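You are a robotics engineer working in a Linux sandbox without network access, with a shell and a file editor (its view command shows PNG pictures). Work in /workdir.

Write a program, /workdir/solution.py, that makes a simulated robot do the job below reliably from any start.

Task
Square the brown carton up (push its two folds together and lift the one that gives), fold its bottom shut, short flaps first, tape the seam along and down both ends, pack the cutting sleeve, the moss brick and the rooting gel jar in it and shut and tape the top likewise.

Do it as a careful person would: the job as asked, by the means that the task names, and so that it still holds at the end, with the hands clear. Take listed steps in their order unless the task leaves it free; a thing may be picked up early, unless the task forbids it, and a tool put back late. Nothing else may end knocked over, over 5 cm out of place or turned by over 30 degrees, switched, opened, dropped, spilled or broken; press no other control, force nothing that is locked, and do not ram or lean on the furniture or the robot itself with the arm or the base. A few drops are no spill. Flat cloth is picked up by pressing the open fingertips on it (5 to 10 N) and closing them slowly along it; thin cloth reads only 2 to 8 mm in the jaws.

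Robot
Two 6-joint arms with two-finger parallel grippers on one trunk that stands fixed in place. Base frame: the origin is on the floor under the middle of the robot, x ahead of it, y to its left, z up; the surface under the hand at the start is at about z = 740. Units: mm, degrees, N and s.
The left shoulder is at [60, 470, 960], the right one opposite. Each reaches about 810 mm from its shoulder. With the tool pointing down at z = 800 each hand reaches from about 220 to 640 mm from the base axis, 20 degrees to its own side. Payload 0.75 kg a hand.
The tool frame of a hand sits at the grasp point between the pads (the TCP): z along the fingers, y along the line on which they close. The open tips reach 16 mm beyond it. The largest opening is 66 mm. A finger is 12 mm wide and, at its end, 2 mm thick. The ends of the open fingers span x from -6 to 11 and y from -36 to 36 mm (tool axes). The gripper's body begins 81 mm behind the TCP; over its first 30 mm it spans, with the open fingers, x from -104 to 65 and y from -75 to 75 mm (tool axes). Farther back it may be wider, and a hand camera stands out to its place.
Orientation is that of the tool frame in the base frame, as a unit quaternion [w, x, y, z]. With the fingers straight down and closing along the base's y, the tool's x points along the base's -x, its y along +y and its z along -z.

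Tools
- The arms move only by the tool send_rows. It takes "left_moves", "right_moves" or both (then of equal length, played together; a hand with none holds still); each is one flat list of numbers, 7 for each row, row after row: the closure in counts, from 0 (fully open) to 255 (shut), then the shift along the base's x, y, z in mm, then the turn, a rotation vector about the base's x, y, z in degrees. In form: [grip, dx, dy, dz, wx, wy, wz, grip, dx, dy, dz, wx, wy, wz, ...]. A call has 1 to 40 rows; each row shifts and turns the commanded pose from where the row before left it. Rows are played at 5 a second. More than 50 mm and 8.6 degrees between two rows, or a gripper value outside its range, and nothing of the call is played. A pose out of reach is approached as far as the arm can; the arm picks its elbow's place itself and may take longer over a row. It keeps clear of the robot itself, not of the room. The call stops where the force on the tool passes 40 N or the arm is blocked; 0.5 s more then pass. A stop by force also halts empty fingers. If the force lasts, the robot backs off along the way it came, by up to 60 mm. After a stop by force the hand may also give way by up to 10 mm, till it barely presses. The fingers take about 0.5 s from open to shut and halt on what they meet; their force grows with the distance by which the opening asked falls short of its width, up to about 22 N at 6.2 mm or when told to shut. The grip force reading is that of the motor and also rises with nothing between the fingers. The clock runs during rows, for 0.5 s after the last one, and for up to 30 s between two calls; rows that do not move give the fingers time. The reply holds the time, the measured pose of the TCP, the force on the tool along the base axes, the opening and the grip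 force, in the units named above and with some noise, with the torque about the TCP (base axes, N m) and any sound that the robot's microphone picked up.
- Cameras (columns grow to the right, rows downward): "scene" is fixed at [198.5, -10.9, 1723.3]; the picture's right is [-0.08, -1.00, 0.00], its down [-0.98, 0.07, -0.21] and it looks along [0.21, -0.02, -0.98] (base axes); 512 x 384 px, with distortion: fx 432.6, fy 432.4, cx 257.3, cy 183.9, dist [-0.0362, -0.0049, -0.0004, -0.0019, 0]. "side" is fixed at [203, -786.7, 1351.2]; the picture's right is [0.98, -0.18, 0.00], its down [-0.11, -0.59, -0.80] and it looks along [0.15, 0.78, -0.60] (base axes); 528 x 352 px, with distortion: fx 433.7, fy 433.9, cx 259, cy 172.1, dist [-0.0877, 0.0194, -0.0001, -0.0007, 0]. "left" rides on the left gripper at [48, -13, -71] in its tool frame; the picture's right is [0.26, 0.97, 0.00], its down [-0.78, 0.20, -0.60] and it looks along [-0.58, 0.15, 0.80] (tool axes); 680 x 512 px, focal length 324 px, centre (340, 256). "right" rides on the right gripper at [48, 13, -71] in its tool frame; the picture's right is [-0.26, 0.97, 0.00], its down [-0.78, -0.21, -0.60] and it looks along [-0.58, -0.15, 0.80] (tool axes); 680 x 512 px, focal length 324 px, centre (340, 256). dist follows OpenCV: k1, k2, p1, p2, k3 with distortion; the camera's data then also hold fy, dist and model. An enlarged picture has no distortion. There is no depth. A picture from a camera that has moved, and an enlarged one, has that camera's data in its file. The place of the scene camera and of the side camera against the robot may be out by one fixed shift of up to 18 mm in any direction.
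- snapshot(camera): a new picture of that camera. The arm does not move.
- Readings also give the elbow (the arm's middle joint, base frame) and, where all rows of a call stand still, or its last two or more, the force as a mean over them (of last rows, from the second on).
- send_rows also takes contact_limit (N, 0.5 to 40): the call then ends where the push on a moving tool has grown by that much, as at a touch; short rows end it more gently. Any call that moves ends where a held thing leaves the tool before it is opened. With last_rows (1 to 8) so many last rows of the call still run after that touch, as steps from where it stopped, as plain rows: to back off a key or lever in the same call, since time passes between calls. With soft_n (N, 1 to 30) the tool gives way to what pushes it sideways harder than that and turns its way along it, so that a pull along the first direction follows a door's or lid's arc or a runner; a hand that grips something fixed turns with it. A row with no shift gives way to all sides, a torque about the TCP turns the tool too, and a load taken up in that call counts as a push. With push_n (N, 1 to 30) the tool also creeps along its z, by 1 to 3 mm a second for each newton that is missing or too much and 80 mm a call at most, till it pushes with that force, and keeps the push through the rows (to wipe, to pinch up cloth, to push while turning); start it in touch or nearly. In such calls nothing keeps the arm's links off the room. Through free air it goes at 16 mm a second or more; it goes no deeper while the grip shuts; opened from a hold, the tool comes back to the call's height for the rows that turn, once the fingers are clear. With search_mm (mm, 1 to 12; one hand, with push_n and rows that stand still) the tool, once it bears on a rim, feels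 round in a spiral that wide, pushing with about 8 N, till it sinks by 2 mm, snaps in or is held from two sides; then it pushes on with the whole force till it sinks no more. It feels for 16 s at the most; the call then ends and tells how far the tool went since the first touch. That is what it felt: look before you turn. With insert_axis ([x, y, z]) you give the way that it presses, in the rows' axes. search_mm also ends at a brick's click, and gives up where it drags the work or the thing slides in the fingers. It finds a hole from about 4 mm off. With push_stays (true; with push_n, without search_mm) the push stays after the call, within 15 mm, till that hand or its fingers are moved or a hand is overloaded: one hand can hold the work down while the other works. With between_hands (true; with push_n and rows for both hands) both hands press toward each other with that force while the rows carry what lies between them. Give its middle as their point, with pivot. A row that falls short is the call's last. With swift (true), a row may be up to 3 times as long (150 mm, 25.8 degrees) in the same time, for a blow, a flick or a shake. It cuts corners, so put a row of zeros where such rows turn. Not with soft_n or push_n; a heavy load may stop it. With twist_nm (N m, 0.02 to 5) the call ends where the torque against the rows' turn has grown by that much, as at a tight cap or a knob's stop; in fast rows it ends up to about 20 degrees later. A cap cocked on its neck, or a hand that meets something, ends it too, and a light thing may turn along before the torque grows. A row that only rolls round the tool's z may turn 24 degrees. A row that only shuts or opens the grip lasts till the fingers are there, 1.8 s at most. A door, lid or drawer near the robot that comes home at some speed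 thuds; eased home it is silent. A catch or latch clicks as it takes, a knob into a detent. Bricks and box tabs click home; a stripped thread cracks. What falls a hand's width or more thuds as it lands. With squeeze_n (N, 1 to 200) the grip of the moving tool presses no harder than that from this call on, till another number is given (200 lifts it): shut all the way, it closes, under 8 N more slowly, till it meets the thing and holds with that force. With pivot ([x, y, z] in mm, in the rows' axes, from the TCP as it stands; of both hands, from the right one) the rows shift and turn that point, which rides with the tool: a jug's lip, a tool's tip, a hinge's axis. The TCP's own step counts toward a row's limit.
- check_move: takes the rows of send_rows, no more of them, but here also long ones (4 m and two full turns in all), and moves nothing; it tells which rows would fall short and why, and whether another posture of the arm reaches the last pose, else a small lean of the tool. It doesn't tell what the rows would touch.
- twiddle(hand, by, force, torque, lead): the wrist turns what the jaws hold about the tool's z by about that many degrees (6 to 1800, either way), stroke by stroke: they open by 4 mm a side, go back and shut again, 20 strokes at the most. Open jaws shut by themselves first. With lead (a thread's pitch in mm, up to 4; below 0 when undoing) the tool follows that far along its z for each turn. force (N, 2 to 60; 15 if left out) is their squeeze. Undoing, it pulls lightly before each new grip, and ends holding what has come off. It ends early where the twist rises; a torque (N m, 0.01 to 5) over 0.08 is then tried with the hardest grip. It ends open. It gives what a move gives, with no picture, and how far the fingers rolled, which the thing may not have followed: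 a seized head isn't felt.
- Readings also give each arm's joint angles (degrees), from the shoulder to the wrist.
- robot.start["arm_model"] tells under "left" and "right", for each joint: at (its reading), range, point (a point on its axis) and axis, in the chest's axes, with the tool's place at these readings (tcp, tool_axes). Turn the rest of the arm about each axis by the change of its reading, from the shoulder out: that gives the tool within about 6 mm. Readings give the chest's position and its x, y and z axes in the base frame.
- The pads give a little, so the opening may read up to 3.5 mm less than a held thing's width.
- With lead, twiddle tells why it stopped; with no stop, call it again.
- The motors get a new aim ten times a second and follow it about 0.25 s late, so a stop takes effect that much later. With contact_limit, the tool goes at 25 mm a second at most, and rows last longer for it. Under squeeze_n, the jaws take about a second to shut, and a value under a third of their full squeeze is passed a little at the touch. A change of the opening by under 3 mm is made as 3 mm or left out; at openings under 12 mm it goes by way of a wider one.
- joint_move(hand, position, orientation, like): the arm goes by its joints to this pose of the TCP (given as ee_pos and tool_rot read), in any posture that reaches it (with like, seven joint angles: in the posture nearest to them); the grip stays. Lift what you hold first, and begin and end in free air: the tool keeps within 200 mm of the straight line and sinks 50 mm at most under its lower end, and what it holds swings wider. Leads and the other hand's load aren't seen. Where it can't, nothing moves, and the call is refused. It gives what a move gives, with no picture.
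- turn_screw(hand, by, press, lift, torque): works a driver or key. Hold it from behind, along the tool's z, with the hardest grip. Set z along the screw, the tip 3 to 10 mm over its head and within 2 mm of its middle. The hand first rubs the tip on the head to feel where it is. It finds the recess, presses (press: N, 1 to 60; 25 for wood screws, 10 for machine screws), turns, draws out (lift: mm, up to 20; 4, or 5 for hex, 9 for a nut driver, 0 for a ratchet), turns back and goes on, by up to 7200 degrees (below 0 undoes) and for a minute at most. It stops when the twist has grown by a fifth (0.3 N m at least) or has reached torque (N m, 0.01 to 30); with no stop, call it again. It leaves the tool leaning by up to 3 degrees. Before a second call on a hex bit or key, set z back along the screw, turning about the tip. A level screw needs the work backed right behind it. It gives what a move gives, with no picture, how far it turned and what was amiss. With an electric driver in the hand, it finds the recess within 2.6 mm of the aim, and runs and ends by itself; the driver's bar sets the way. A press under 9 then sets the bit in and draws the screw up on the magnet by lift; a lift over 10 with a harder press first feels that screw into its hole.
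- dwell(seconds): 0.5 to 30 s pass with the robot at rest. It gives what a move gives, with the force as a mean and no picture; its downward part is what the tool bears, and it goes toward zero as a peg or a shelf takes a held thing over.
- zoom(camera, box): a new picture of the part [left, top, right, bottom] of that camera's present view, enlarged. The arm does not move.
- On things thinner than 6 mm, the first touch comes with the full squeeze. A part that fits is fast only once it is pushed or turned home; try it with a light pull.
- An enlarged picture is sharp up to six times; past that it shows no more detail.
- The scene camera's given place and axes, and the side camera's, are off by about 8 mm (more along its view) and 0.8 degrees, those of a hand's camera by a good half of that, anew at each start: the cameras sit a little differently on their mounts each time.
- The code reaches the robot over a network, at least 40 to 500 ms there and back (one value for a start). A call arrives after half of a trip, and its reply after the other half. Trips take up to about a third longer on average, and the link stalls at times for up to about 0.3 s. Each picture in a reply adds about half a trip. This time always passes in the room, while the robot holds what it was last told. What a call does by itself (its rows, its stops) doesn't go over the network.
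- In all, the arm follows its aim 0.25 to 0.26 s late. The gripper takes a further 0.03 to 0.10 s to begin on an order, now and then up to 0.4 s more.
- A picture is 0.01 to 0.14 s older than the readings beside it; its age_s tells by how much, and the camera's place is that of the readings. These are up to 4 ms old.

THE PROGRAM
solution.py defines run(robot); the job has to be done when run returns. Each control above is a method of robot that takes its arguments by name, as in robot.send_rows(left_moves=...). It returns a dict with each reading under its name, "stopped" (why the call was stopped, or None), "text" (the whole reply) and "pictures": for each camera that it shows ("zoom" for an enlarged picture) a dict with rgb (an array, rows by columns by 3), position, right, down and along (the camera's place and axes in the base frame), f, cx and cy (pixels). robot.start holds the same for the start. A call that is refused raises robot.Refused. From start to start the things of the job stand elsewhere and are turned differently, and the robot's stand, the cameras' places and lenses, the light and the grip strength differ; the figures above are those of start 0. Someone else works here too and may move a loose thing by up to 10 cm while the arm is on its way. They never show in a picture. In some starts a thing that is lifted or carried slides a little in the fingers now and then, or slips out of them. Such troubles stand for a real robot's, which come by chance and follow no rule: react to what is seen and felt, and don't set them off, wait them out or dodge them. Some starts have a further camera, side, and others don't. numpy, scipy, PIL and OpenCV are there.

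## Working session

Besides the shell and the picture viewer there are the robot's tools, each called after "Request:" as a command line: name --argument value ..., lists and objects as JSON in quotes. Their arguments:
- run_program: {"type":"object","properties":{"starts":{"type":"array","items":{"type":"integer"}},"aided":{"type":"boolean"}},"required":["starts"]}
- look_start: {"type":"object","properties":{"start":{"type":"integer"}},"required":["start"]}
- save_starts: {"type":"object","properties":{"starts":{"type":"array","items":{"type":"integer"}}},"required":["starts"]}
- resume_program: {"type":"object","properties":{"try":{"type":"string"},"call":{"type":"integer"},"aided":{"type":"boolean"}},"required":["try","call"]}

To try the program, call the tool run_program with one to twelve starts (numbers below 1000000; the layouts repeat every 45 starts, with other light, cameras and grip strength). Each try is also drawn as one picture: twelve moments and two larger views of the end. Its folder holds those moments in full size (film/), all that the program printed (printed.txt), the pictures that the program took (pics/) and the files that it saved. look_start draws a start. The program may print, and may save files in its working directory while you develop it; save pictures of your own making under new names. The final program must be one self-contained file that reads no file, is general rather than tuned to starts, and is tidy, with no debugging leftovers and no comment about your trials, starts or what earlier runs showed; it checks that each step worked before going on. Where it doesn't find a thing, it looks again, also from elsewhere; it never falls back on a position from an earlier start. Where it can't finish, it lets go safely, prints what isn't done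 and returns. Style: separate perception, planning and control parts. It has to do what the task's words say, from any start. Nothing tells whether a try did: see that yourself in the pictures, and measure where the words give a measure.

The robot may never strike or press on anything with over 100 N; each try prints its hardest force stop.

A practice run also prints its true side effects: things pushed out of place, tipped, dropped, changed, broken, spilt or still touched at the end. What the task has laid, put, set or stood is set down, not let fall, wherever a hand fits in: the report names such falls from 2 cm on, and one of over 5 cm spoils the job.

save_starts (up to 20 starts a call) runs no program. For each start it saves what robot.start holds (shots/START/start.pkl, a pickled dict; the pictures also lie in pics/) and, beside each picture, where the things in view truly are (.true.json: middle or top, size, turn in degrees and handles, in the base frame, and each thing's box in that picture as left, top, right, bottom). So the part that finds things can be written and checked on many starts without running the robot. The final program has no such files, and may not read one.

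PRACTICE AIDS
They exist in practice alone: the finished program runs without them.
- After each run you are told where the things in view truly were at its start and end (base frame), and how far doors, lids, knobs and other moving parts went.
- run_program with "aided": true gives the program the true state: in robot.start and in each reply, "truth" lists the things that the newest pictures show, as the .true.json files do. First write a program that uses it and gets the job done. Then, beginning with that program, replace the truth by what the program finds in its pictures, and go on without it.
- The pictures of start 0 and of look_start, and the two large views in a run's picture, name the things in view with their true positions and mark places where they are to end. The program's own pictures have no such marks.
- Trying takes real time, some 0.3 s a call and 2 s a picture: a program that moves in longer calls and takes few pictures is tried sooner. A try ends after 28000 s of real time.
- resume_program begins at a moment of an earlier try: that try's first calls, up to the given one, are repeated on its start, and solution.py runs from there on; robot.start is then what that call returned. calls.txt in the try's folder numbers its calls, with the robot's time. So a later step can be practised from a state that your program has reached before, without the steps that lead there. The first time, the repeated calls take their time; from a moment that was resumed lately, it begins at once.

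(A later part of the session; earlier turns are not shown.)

View /workdir/view/a.png

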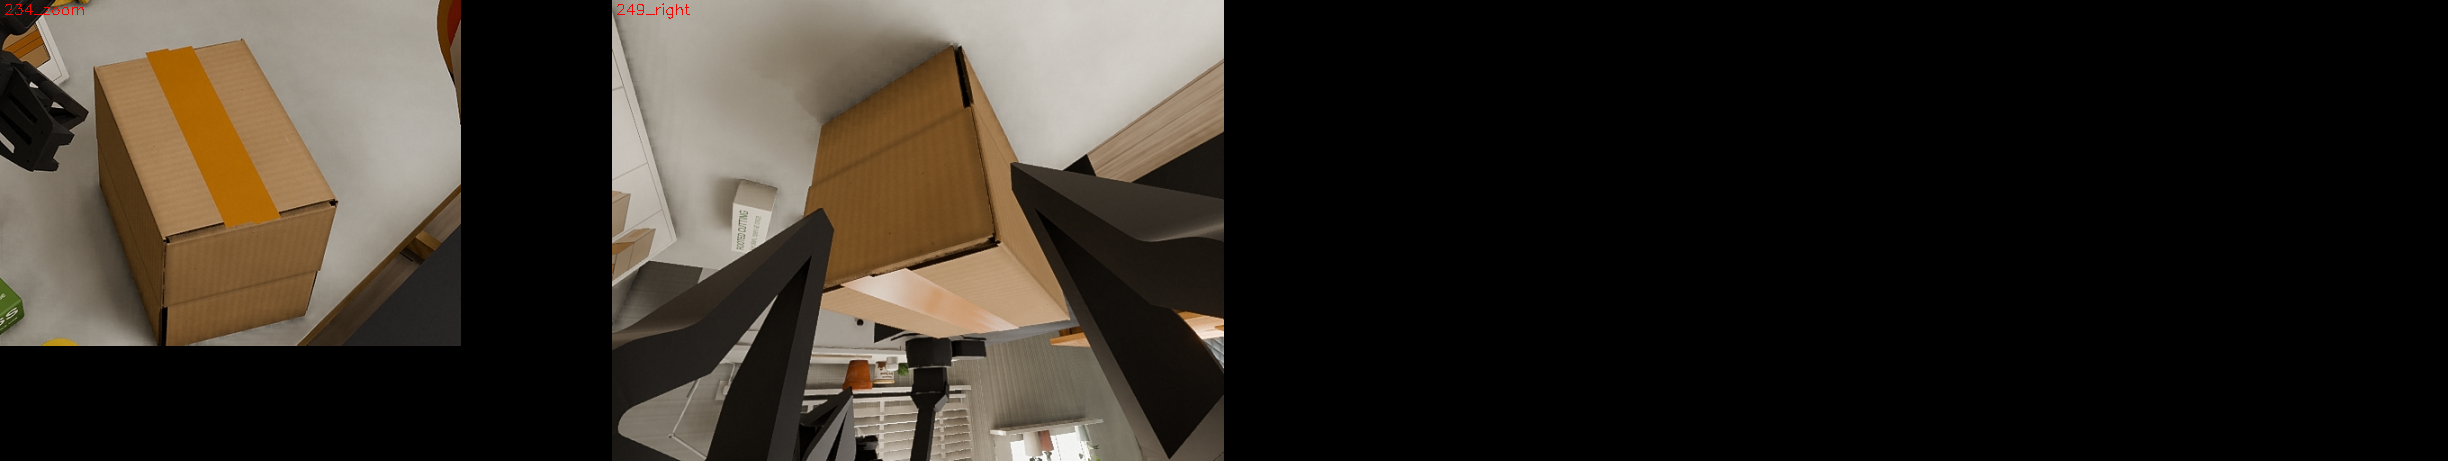

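```bash
cd /workdir; ls; ls exp tools src
```

```text
exp
go.sh
mk.sh
pics
runs
shots
solution.py
src
start0
tools
view
exp:
c1.py
e1.py
e10.py
e11.py
e12.py
e13.py
e14.py
e15.py
e16.py
e17.py
e18.py
e19.py
e2.py
e20.py
e21.py
e22.py
e23.py
e24.py
e3.py
e4.py
e5.py
e6.py
e7.py
e8.py
e9.py
x.py

src:
base0.py
base1.py
dev0.py
kin0.py

tools:
dry.py
last.sh
lib0.py
m.py
mont.py
```

```bash
cd /workdir; cat exp/c1.py; cat src/base1.py
```

```text
def T(b,n,k='centre'): return np.array(b.truth[n][k])
SG={'left':1,'right':-1}
def box(b,end='bottom'):
    hn,hf=T(b,f'front {end} flap','pivot'),T(b,f'back {end} flap','pivot')
    K=Rz(b.truth['brown carton']['yaw'])
    if K[0,0]<0: K=K@Rz(180)
    return (hn+hf)/2,K
def ang(b,end='bottom'): return [b.truth[h+f' {end} flap']['now'] for h in ('front','back','left','right')],b.truth['brown carton']['centre'],b.truth['brown carton']['yaw']
def gunpose(b):
    t=b.truth['red tape gun']; c=np.array(t['centre']); d=unit(c-np.array(t['handles'][0])); y=b.rot('right')[:,1]
    z=unit(np.cross(d,y)); G=np.c_[d,np.cross(z,d),z]@Rz(-9.7)
    return c+G@V(141,-50,0),G
def gun(b):
    p,G=gunpose(b); t=b.truth['red tape gun']; Rl=b.rot('right').T@G
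    print('  roller',p,'xg',(G[:,0]*100).round(),'tilt',t['tilt'],'beta',round(math.degrees(math.atan2(Rl[2,0],Rl[0,0])),1),'in tool',b.rot('right').T@(p-b.pos('right')))
class Gun:
    def __init__(s,b,M,K):
        s.b,s.M,s.K=b,M,K; s.fix()
    def fix(s):
        if __name__=='dry' and hasattr(s,'Rl'): return
        b=s.b; p,G=gunpose(b); s.Rl=b.rot('right').T@G; s.pl=b.rot('right').T@(p-b.pos('right'))
    def at(s,x,z,lean=0,y=0):
        G=s.K@Ry(-lean)@np.c_[[0,0,-1],[1,0,0],[0,-1,0]]; R=G@s.Rl.T
        return (s.M+s.K@V(x,y,z)-R@s.pl,R)
    def tell(s,*a):
        b=s.b; p,G=gunpose(b); print(*a,'roller',s.K.T@(p-s.M),'xg',(s.K.T@G[:,0]*100).round(),'err',b.err('right'),lg(b.rot('right')@b.R['right'].T),'F',b.F('right'),'w',b.W('right'),ang(b))
def pinch(M,K,up=0): return (M+K@V(0,-76,5+up),K@frame([0,0,-1],[-1,0,0]))
def carry(b,M1,psi,end='bottom'):
    M,K=box(b,end); y0=lg(K)[2]; M1=V(*M1,M[2])
    b.path(right=[pinch(M,K,105)+(0,)]); b.settle('right'); b.path(right=[pinch(M,K)],step=15); b.go('right',g=255,hold=2)
    b.path(right=[pinch(M,K,18)]+[pinch(M+(M1-M)*t,Rz(y0+(psi-y0)*t),18) for t in (0.25,0.5,0.75,1)]+[pinch(M1,Rz(psi),-3)],step=12,rstep=4)
    b.go('right',g=0,hold=2); b.by('right',[0,0,105]); b.snap('scene'); b.state()
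def vblock(b,end='bottom'):
    M,K=box(b,end)
    def vb(h,pitch,out,z):
        sg=SG[h]; R=K@frame([0,-sg*cosd(pitch),-sind(pitch)],[-1,0,0])
        return (M+K@V(0,sg*(78.5+out),z)-R@V(0,sg*33,16),R,0)
    b.path(**{h:[vb(h,30,70,110),vb(h,5,30,-15),vb(h,5,15,-15)] for h in H}); b.settle(*H)
    for pitch,out,z in ((5,0,-15),(15,-4,-15),(25,-5,-15),(35,-5,-17),(45,-4,-22),(50,-3,-35),(50,0,-50),(50,3,-62)):
        b.path(**{h:[vb(h,pitch,out,z)] for h in H},step=5,rstep=3); print(pitch,z,b.err('left'),b.err('right'),ang(b,end))
    b.path(**{h:[vb(h,50,3,-62)] for h in H},hold=25); print(ang(b,end))
    b.path(**{h:[vb(h,50,8,-20),vb(h,50,30,30),vb(h,50,40,80)] for h in H},step=10); b.snap('scene'); print(ang(b,end))
def gunpose(b):
    t=b.truth['red tape gun']; c=np.array(t['centre']); d=unit(c-np.array(t['handles'][0])); y=-b.rot('right')[:,1]
    z=unit(np.cross(d,y)); G=np.c_[d,np.cross(z,d),z]@Rz(-9.7)
    return c+G@V(141,-50,0),G
def fetch(b):
    t=b.truth['red tape gun']; G=Rz(t['yaw']); p0=np.array(t['centre'])+G@V(-85,-17,0); y=t['yaw']
    R=lambda a:Rz(a)@DOWN
    b.go('right',[380,-400,1020],DOWN,0); b.path(right=[(None,R(y-90)),(p0+[0,0,150],R(y-180))]); b.go('right',p0+[0,0,70]); b.settle('right'); b.go('right',p0,step=15)
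    b.go('right',g=255,hold=4); gun(b)
    b.path(right=[(p0+G@V(226*(1-cosd(a))*0.8,0,226*sind(a)),) for a in (10,20,30,40,50,60,75)],step=15); gun(b)
    b.go('right',[480,-540,1090],R(y-160),step=15,hold=3); gun(b)
    b.mem=dict(p0=p0,y=y)
def shut(b,M,K,end='bottom'):
    R=K@Ry(-35)@DOWN
    tip=lambda z,g=0:(M+K@V(-40,0,z)-R@V(0,0,16),R,g)
    b.path(left=[tip(110),tip(70)]); b.settle('left')
    for z,g in ((40,0),(25,30),(10,60),(-5,90),(-18,90)):
        b.path(left=[tip(z,g)],step=5,ramp=True); print(z,b.err('left'),b.W('left'),ang(b,end))
def putback(b):
    p0,y=b.mem['p0'],b.mem['y']; G=Rz(y)
    b.go('right',[450,-420,1130],Rz(-25)@Rx(47)@Rz(90)@DOWN,step=20)
    b.path(right=[([470,-480,1110],Rz(a)@DOWN) for a in (65,0,-45,-90,-135)]+[([480,-540,1080],Rz(y-160)@DOWN)],step=15); gun(b)
    arc=lambda a:(p0+G@V(226*(1-cosd(a))*0.9,0,226*sind(a)),Rz(y-180)@DOWN)
    b.path(right=[(arc(65)[0]+[0,0,30],arc(0)[1])],step=15); gun(b)
    for a in (60,45,30,15,0): b.path(right=[arc(a)],step=12); gun(b); b.show('right')
    b.go('right',g=0,hold=2); b.by('right',[0,0,120]); b.state()
import os, sys, json, pickle, math, time, re, numpy as np, cv2
from scipy.spatial.transform import Rotation as Rot
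from scipy.optimize import least_squares
np.set_printoptions(precision=1, suppress=True, linewidth=200)
_log=None
def print(*a):
    global _log
    if os.path.exists('.link'):
        if _log is None: _log=open('log.txt','a',buffering=1)
        _log.write(' '.join(str(x) for x in a)+'\n')
    else: sys.stdout.write(' '.join(str(x) for x in a)+'\n')
def q2R(q): return Rot.from_quat([q[1],q[2],q[3],q[0]]).as_matrix()
def R2q(R):
    q=Rot.from_matrix(R).as_quat(); return [float(q[3]),float(q[0]),float(q[1]),float(q[2])]
def rv(v): return cv2.Rodrigues(np.radians(np.array(v,float)))[0]
def lg(R): return np.degrees(Rot.from_matrix(R).as_rotvec())
def V(*a): return np.array(a,float)
norm=np.linalg.norm
def unit(v):
    v=np.array(v,float); return v/norm(v)
def frame(z,x):
    z=unit(z); x=np.array(x,float); x=unit(x-z*(x@z)); return np.c_[x,np.cross(z,x),z]
def sind(a): return math.sin(math.radians(a))
def cosd(a): return math.cos(math.radians(a))
DOWN=frame([0,0,-1],[-1,0,0])
H=('left','right')
def levers(h,q):
    p,R,e,w=fk(h,q); s=1 if h=='right' else -1
    B=Rz(s*q[0]); F=B@Ry(q[1]+q[2]); c=w+R[:,2]*100
    t=lambda ax,o,pt: (ax[1]*(pt[0]-o[0])-ax[0]*(pt[1]-o[1]))/400
    return np.array([0,t(B[:,1],SH[h],e*0.4+c*0.6),t(B[:,1],e,c*0.7+e*0.3),t(F[:,2]*s,w,c),t((F@Rz(s*q[3]))[:,1],w,c),0])
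SAG=V(0,1.6,0.6,1.7,1.0,0)
def ikn(h,p,R,q0):
    a=ik(h,p,R)
    if a is None: return None
    b=ik(h,p,R,True)
    for q in (a,b): q[[3,5]]+=360*np.round((q0[[3,5]]-q[[3,5]])/360)
    return a if np.abs(a-q0).sum()<=np.abs(b-q0).sum() else b
class Bot:
    def __init__(s,robot):
        s.r=robot; s.last=robot.start; s.n=0; s.truth={}
        s.p={};s.R={};s.q={};s.s={};s.cp={};s.cR={};s.bp={};s.bR={}
        for h in H:
            s.p[h]=s.pos(h); s.R[h]=s.rot(h); s.q[h]=ikn(h,s.p[h],s.R[h],s.Q(h)); s.s[h]=np.zeros(6)
            s.cp[h],s.cR[h]=fk(h,s.q[h]-SAG*levers(h,s.q[h]))[:2]; s.bp[h]=np.zeros(3); s.bR[h]=np.eye(3)
        s.g={h:(0 if s.last[h+'_gripper_width']>64 else 255) for h in H}
        s.upd(s.last); s.base=0
        f=globals().get('RESUME')
        if f: s.__dict__.update(f); s.truth.update({t['name'].replace('brown carton ',''):t for t in s.last.get('truth',[])})
    def save(s,tag):
        d={k:getattr(s,k) for k in ('p','R','q','s','cp','cR','bp','bR','g','truth')}; d['base']=s.base+s.n
        d['mem']=getattr(s,'mem',{})
        pickle.dump(d,open(f'st_{tag}.pkl','wb')); print('== saved',tag,'call',d['base'])
    def upd(s,r):
        for t in r.get('truth',[]): s.truth[t['name'].replace('brown carton ','')]=t
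    def pos(s,h): return np.array(s.last[h+'_ee_pos'])
    def rot(s,h): return q2R(s.last[h+'_tool_rot'])
    def Q(s,h): return np.array(s.last[h+'_joint angles'])[[0,1,3,4,5,6]]
    def F(s,h): return np.array(s.last[h+'_wrist_force'])
    def W(s,h): return s.last[h+'_gripper_width']
    def err(s,h): return s.pos(h)-s.p[h]
    def aim(s,h,p,R):
        q=ikn(h,p+s.bp[h],R@s.bR[h],s.q[h])
        if q is None: raise RuntimeError(f'unreachable {h} {p}')
        if (q<QLO).any() or (q>QHI).any(): raise RuntimeError(f'limit {h} {p} {q}')
        s.s[h]=np.clip(s.s[h]+(q-s.q[h])/0.15,-1,1); s.q[h]=q
        T=levers(h,q); de=V(0.15,0.4+0.75*abs(T[1]),0.36,0.17,0.22,0.2)*0.95
        pc,Rc=fk(h,q-SAG*T+de*s.s[h])[:2]
        row=np.r_[pc-s.cp[h],lg(Rc@s.cR[h].T)]; s.cp[h],s.cR[h]=pc,Rc
        return row
    def path(s,left=None,right=None,step=30,rstep=6.5,hold=0,quiet=True,**kw):
        W={h:w for h,w in zip(H,(left,right)) if w}
        N=max(len(w) for w in W.values()); rows={h:[] for h in W}; tr={h:[(s.cp[h],s.cR[h])] for h in W}
        for i in range(N):
            seg={}
            for h,w in W.items():
                e=list(w[min(i,len(w)-1)])+[None]*2
                p=s.p[h] if e[0] is None else np.array(e[0],float); R=s.R[h] if e[1] is None else e[1]; g=s.g[h] if e[2] is None else e[2]
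                seg[h]=(s.p[h],s.R[h],p-s.p[h],lg(R@s.R[h].T),s.g[h],g); s.p[h],s.R[h],s.g[h]=p,R,g
            n=max([1]+[int(np.ceil(max(norm(e[2])/step,norm(e[3])/rstep)-1e-6)) for e in seg.values()])
            for k in range(1,n+1):
                rr={h:s.aim(h,p+d*k/n,rv(w*k/n)@R) for h,(p,R,d,w,g0,g) in seg.items()}
                m=max([1]+[int(np.ceil(max(norm(x[:3])/49,norm(x[3:])/8.5))) for x in rr.values()])
                for h in W:
                    g0,g=seg[h][4:]
                    if kw.get('ramp'): g=g0+(g-g0)*k/n
                    for j in range(m):
                        rows[h].append([g,*(rr[h]/m)]); a,b=tr[h][-1]; tr[h].append((a+rr[h][:3]/m,rv(rr[h][3:]/m)@b))
        kw.pop('ramp',None)
        for h in W: rows[h]+=[[s.g[h],0,0,0,0,0,0]]*hold; tr[h]+=[tr[h][-1]]*hold
        n=len(rows[h])
        for i in range(0,n,40):
            r=s.r.send_rows(**{h+'_moves':[float(x) for row in rows[h][i:i+40] for x in row] for h in W},**kw); s.last=r; s.upd(r); s.n+=1
            if r['stopped']: break
        if not quiet or r['stopped']:
            for h in W: s.show(h)
        if r['stopped']:
            print('STOPPED',r['stopped'][:250])
            m=re.search(r'row (\d+)',r['stopped']); k=i+int(m.group(1)) if m else n
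            for h in W:
                s.p[h],s.R[h]=s.pos(h),s.rot(h); s.q[h]=ikn(h,s.p[h],s.R[h],s.Q(h))
                if "row's line" in r['stopped']:
                    T=tr[h][max(0,k-7):k+1]
                    c=[(a[0]+(b[0]-a[0])*t,rv(lg(b[1]@a[1].T)*t)@a[1]) for a,b in zip(T,T[1:]) for t in np.linspace(0,1,11)]
                    s.cp[h],s.cR[h]=min(c,key=lambda e:norm(e[0]-s.p[h])+norm(lg(e[1]@s.R[h].T)))
                else: s.cp[h],s.cR[h]=s.p[h],s.R[h]
        if 'sound' in r: print('sound',r['sound'])
        return r
    def show(s,h):
        print(f"[{s.base+s.n}]",h[0],'want',s.p[h],'err',s.err(h),'rot',lg(s.rot(h)@s.R[h].T),'F',s.F(h),'w',s.W(h))
    def go(s,h,p=None,R=None,g=None,**kw): return s.path(**{h:[(p,R,g)]},**kw)
    def by(s,h,d,**kw): return s.go(h,s.p[h]+d,**kw)
    def settle(s,*hs,n=2,tol=1.2):
        for i in range(n):
            W={}
            for h in hs:
                e=s.err(h); w=lg(s.rot(h).T@s.R[h])
                if norm(e)>tol or norm(w)>0.7: s.bp[h]=s.bp[h]-e; s.bR[h]=s.bR[h]@rv(w); W[h]=[(None,)]
            if not W: break
            s.path(**W)
    def snap(s,cam):
        r=s.r.snapshot(camera=cam); s.upd(r); s.n+=1; return r
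    def zoom(s,cam,P,rad):
        r=zoomat(s.r,cam,P,rad); s.n+=1+(cam in H)
        if r: s.upd(r)
        return r
    def state(s):
        T={t['name'].replace('brown carton ',''):t for t in s.last.get('truth',[])}
        o=[]
        for n,t in sorted(T.items()):
            if 'now' in t and abs(t['now'])<0.5: pass
            elif 'now' in t: o.append(''.join(w[0] if w not in('back','bottom') else w[:2] for w in n.split())+f"={t['now']:.0f}")
            elif n in('brown carton','red tape gun'): o.append(f"{n.split()[-1]}{[int(x) for x in t['centre']]} y{t['yaw']:.0f} t{t['tilt']:.0f}")
        print('   ',' '.join(o))
```

```bash
cd /workdir; cat src/kin0.py src/dev0.py; cat mk.sh go.sh tools/dry.py tools/last.sh tools/m.py; for i in 20 21 22 23 24; do echo "--- e$i"; cat exp/e$i.py; done
```

```text
SH={'left':np.array([60.,470,960]),'right':np.array([60.,-470,960])}
L1=math.hypot(300,60); A1=math.degrees(math.atan2(60,300)); L2=300.; L3=199.8
QLO=np.array([-175,-104,2,-175,-105,-175.]); QHI=np.array([175,70,178,175,126,175.])
def Rz(a): c,s=cosd(a),sind(a); return np.array([[c,-s,0],[s,c,0],[0,0,1]])
def Ry(a): c,s=cosd(a),sind(a); return np.array([[c,0,s],[0,1,0],[-s,0,c]])
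def Rx(a): c,s=cosd(a),sind(a); return np.array([[1,0,0],[0,c,-s],[0,s,c]])
def fk(h,q):
    s=1 if h=='right' else -1
    B=Rz(s*q[0]); e=SH[h]+(B@Ry(q[1]+A1))[:,2]*L1; F=B@Ry(q[1]+q[2]); w=e+F[:,2]*L2
    R=F@Rz(s*q[3])@Ry(q[4])@Rz(s*q[5])
    return w+R[:,2]*L3,R,e,w
def ik(h,p,R,flip=False):
    s=1 if h=='right' else -1
    w=np.array(p,float)-R[:,2]*L3-SH[h]; r=math.hypot(w[0],w[1]); d=math.hypot(r,w[2])
    c=(d*d-L1*L1-L2*L2)/(2*L1*L2)
    if c>1: return None
    el=math.acos(c); a=math.atan2(r,w[2])-math.atan2(L2*math.sin(el),L1+L2*math.cos(el))
    q0=math.degrees(math.atan2(w[1],w[0])); q1=math.degrees(a)-A1; q2=math.degrees(el)+A1
    M=(Rz(q0)@Ry(q1+q2)).T@R
    b=math.acos(np.clip(M[2,2],-1,1)); a3=math.atan2(M[1,2],M[0,2]); a5=math.atan2(M[2,1],-M[2,0])
    if flip: b,a3,a5=-b,a3+math.pi,a5+math.pi
    wrap=lambda x:(math.degrees(x)+180)%360-180
    return np.array([s*q0,q1,q2,s*wrap(a3),math.degrees(b),s*wrap(a5)])
def proj(c,P):
    d=np.array(P,float)-c['position']; z=d@c['along']
    x=(d@c['right'])/z; y=(d@c['down'])/z
    if 'dist' in c:
        k=c['dist']; r2=x*x+y*y; s=1+k[0]*r2+k[1]*r2*r2
        x,y=x*s+2*k[2]*x*y+k[3]*(r2+2*x*x), y*s+k[2]*(r2+2*y*y)+2*k[3]*x*y
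    return np.array([c['cx']+c['f']*x, c['cy']+c.get('fy',c['f'])*y]),z
def zoomat(robot,cam,P,rad):
    c=robot.start['pictures'][cam] if cam in ('scene','side') and cam in robot.start['pictures'] else robot.snapshot(camera=cam)['pictures'][cam]
    (u,v),z=proj(c,P); s=rad*c['f']/z
    H,W=c['rgb'].shape[:2]
    box=[max(0,u-s*W/H),max(0,v-s),min(W,u+s*W/H),min(H,v+s)]
    try: return robot.zoom(camera=cam,box=[int(x) for x in box])
    except Exception as e: print(e)
def camrot(h):
    sg=1 if h=='left' else -1
    return Rot.from_matrix(np.c_[[0.26*sg,0.97,0],[-0.78,0.2*sg,-0.6],[-0.58,0.15*sg,0.8]]).as_matrix(), V(48,-13*sg,-71)
#!/bin/bash
# mk.sh exp.py [state.pkl]
cd /workdir; cat src/base1.py src/kin0.py src/dev0.py > tools/lib0.py; cat tools/lib0.py > solution.py
if [ -n "$2" ]; then python - "$2" >> solution.py <<'P'
import sys,base64
print("import base64\nRESUME=pickle.loads(base64.b64decode(%r))"%base64.b64encode(open(sys.argv[1],'rb').read()))
P
fi
cat "$1" >> solution.py
#!/bin/bash
# go.sh exp.py [state]
cd /workdir; cat exp/c1.py $1 > exp/x.py; ./mk.sh exp/x.py $2; python tools/dry.py
"""dry run of solution.py against a robot that goes exactly where it is wanted (reach/syntax check)"""
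import sys,os,pickle,io,contextlib,numpy as np,traceback
os.chdir('/tmp'); G={'__name__':'dry'}; exec(open('/workdir/solution.py').read(),G)
st=pickle.load(open(f'/workdir/shots/{os.environ.get("ST",43)}/start.pkl','rb')); R=G.get('RESUME')
B=[None]; oi=G['Bot'].__init__
def init(s,r): B[0]=s; oi(s,r)
G['Bot'].__init__=init
class Fake:
    class Refused(Exception): pass
    def __init__(s):
        s.start=dict(st); s.start['stopped']=None; s.start['text']=''
        if R: s.fill(s.start,R)
    def fill(s,d,S):
        for h in ('left','right'):
            d[h+'_ee_pos']=list(S['p'][h]); d[h+'_tool_rot']=G['R2q'](S['R'][h]); d[h+'_joint angles']=list(np.insert(S['q'][h],2,0))
        d['truth']=[]; return d
    def any(s,**k): return s.fill(dict(s.start),B[0].__dict__)
    send_rows=snapshot=zoom=dwell=any
out=[]; G['print']=lambda *a: out.append(' '.join(map(str,a)))
try: G['run'](Fake()); print('dry ok')
except Exception: print('\n'.join(out[-2:])[:400]); print(''.join(traceback.format_exc().splitlines(True)[-9:]))
lim=[o for o in out if o.startswith('!!')]
if lim: print(len(lim),lim[0],lim[-1])
#!/bin/bash
# last.sh [cols] [scale] : log and montage of the newest run
cd /workdir; R=$(ls -d runs/* | sort -V | tail -1); echo $R; cat $R/log.txt 2>/dev/null; grep -A12 Traceback $R/printed.txt
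F=$(ls $R/pics/*.png | grep -v /000_ | tail -n ${3:-99}); [ -n "$F" ] && tools/m.py view/a.png ${1:-3} ${2:-0.7} $F
#!/usr/bin/env python3
# montage: m.py out cols scale [-r] files...
import sys,cv2,numpy as np,os
out,cols,sc=sys.argv[1],int(sys.argv[2]),float(sys.argv[3]); fs=sys.argv[4:]
ims=[]
for f in fs:
    rot=f.endswith(':r'); f=f[:-2] if rot else f
    im=cv2.imread(f)
    if rot: im=im[::-1,::-1].copy()
    im=cv2.resize(im,None,fx=sc,fy=sc,interpolation=cv2.INTER_AREA if sc<1 else cv2.INTER_CUBIC)
    cv2.putText(im,os.path.basename(f)[:-4],(3,14),0,0.5,(0,0,255),1)
    ims.append(im)
h=max(i.shape[0] for i in ims);w=max(i.shape[1] for i in ims)
rows=(len(ims)+cols-1)//cols
M=np.zeros((rows*h,cols*w,3),np.uint8)
for k,i in enumerate(ims):
    M[k//cols*h:k//cols*h+i.shape[0],k%cols*w:k%cols*w+i.shape[1]]=i
cv2.imwrite(out,M)
--- e20
def run(robot):
    b=Bot(robot); b.snap('scene'); b.state()
    carry(b,(375,-90),-25); vblock(b); b.save('creased')
    b.go('left',[330,150,1080],DOWN)
    fetch(b); print(b.Q('right'))
    b.path(right=[([470,-480,1120],Rz(a)@DOWN) for a in (-135,-90,-45,0,45,65)],step=15,hold=3); gun(b); print(b.Q('right'))
    K=Rz(-25)
    b.go('right',[450,-400,1130],K@Rx(70)@Rz(90)@DOWN,rstep=4,hold=3); gun(b)
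    b.go('right',R=K@Rx(47)@Rz(90)@DOWN,rstep=4,hold=3); b.show('right'); b.settle('right'); gun(b); print(b.Q('right'))
    b.snap('right'); b.snap('scene'); b.save('gun')
--- e21
def run(robot):
    b=Bot(robot); b.snap('scene'); b.state()
    M,K=box(b); shut(b,M,K); b.snap('left'); M,K=box(b); g=Gun(b,M,K)
    b.path(right=[g.at(150,-55,0,-200),g.at(150,-55,0,-100)]); b.settle('right'); b.snap('scene'); g.fix(); g.tell('above')
    b.path(right=[g.at(150,-55,0)],step=15); b.settle('right'); g.tell('beside'); b.save('beside')
    for x,z,l in ((135,-55,0),(125,-55,0),(115,-55,0),(115,-35,0),(115,-15,0),(115,0,0),(114,10,0),(100,10,0),(70,9,0),(40,9,0),(15,9,0)):
        b.path(right=[g.at(x,z,l)],step=4); g.tell(x,z)
        if (x,z) in((115,-15),(70,9)): b.zoom('side',M+K@V(110,0,0),110)
    b.snap('left'); b.snap('right'); b.save('half')
    b.by('left',K@V(-15,0,40),step=8); b.by('left',K@V(0,110,30)); g.tell('off')
    b.path(right=[g.at(-80,9,0)],step=5); g.tell()
    R=K@frame([0.25,-cosd(40),-sind(40)],[0,0,-1])
    tip=lambda z:(M+K@V(0,48,z)-R@V(0,0,16),R,255)
    b.path(left=[tip(45)]); b.path(left=[tip(-10)],step=6); b.show('left'); b.save('pin')
    for x,z,l in ((-105,10,0),(-120,10,3),(-124,0,10),(-122,-12,22),(-118,-25,33),(-116,-40,35),(-116,-58,35)):
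        b.path(right=[g.at(x,z,l)],step=3,rstep=2); g.tell(x,z)
    b.zoom('scene',M+K@V(-110,0,-20),90)
    for x,z,l in ((-128,-58,22),(-134,-58,10),(-160,-58,5)):
        b.path(right=[g.at(x,z,l)],step=3,rstep=2); g.tell(x,z)
    b.path(right=[g.at(-160,-50,0,-150)],step=10); g.tell(); b.zoom('scene',M+K@V(-60,0,-20),150); b.zoom('side',M+K@V(60,0,0),150)
    b.save('cut')
--- e22
def run(robot):
    b=Bot(robot); b.snap('scene'); b.state()
    M,K=box(b); g=Gun(b,M,K)
    def roll(*L,**k):
        for x,z,l in L: b.path(right=[g.at(x,z,l)],step=4,rstep=2,**k); g.tell(x,z)
    roll((130,-60,0),(117,-60,0),(117,-5,0),(110,13,0),(103,27,0),(103,9,0),(60,9,0),(15,9,0))
    b.by('left',K@V(-15,0,40),step=8); b.by('left',K@V(0,110,30))
    roll((-80,9,0))
    R=K@frame([0.25,-cosd(40),-sind(40)],[0,0,-1])
    tip=lambda z:(M+K@V(0,52,z)-R@V(0,0,16),R,255)
    b.path(left=[tip(45)]); b.path(left=[tip(-10)],step=6); b.show('left'); b.save('pin')
    roll((-105,10,0),(-120,11,3),(-127,4,15),(-126,-3,35),(-123,-10,50),(-120,-25,52),(-119,-40,52),(-119,-60,52),(-124,-60,40),(-130,-60,30),(-160,-60,20))
    b.path(right=[g.at(-160,-40,0,-100),g.at(-100,0,0,-250)],step=15); b.by('left',K@V(0,60,60)); b.zoom('scene',M+K@V(-60,0,-20),150)
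    b.save('taped')
    putback(b); b.path(right=[([450,-450,1000],Rz(-90)@DOWN),([450,-450,1000],DOWN)])
    Rc,pc=camrot('right'); C=frame(K@V(-1,0.6,-0.7),K@V(-0.6,-1,0)); R=C@Rc.T
    b.go('right',M+K@V(230,-100,60)-R@pc,R); b.snap('right'); b.save('back')
--- e23
def run(robot):
    b=Bot(robot); b.snap('scene'); b.state()
    M,K=box(b); g=Gun(b,M,K)
    def roll(*L,**k):
        for x,z,l in L:
            b.path(right=[g.at(x,z,l)],step=4,rstep=2,**k)
            p,G=gunpose(b); print(x,z,l,'roller',K.T@(p-M),'lean',round(math.degrees(math.asin((K.T@G)[0,0]))),'err',K.T@b.err('right'),'F',K.T@b.F('right'),'T',K.T@np.array(b.last['right_ft_torque'])*10,'w',b.W('right'),b.truth['brown carton']['centre'])
    b.by('left',[0,0,-8])
    roll((-105,10,0),(-120,11,3),(-130,4,15),(-135,-3,35),(-145,-10,55),(-145,-45,55),(-133,-45,55))
    for x in (-123,-117,-111,-105,-99,-93):
        roll((x,-45,55),hold=4); roll((x,-52,55),(x,-45,55)); b.zoom('scene',M+K@V(-113,0,-30),60)
    roll((-160,-45,55)); b.path(right=[g.at(-160,-40,20,-100)],step=15); b.zoom('scene',M+K@V(-113,0,-30),90)
--- e24
def run(robot):
    b=Bot(robot); b.snap('scene'); b.state()
    M,K=box(b); g=Gun(b,M,K)
    def roll(*L,**k):
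        for x,z,l in L:
            b.path(right=[g.at(x,z,l)],step=4,rstep=2,**k)
            p,G=gunpose(b); print(x,z,l,'roller',K.T@(p-M),'lean',round(math.degrees(math.asin((K.T@G)[0,0]))),'err',K.T@b.err('right'),K.T@lg(b.rot('right')@b.R['right'].T),'T',K.T@np.array(b.last['right_ft_torque'])*10,'w',b.W('right'),b.truth['brown carton']['centre'][:2])
    roll((135,-55,-3),(115,-55,-3),(98,-55,-3),(98,-35,-3),(98,-15,-3),(100,-3,-3),(112,8,0),(108,17,0),(103,27,0),(103,7,0),(60,7,0),(15,7,0))
    b.by('left',K@V(-15,0,40),step=8); b.by('left',K@V(0,110,30))
    roll((-80,7,0))
    R=K@frame([0.25,-cosd(40),-sind(40)],[0,0,-1])
    tip=lambda z:(M+K@V(0,52,z)-R@V(0,0,16),R,255)
    b.path(left=[tip(45)]); b.path(left=[tip(-15)],step=6); b.show('left'); b.save('pin')
    roll((-105,7,0),(-120,7,3),(-130,4,15),(-130,-3,35),(-130,-5,57),(-116,-3,57),(-104,0,57),(-104,-12,57),(-104,-24,57),(-104,-36,57),(-150,-45,45))
    b.path(right=[g.at(-160,-40,10,-100),g.at(-100,0,0,-250)],step=15); b.by('left',K@V(0,60,60)); b.zoom('scene',M+K@V(-60,0,-20),150)
    b.save('taped')
    putback(b); b.path(right=[([450,-450,1000],Rz(-90)@DOWN),([450,-450,1000],DOWN)])
    Rc,pc=camrot('right'); C=frame(K@V(-1,0.6,-0.7),K@V(-0.6,-1,0)); R=C@Rc.T
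    b.go('right',M+K@V(230,-100,60)-R@pc,R); b.snap('right'); b.save('back')
```

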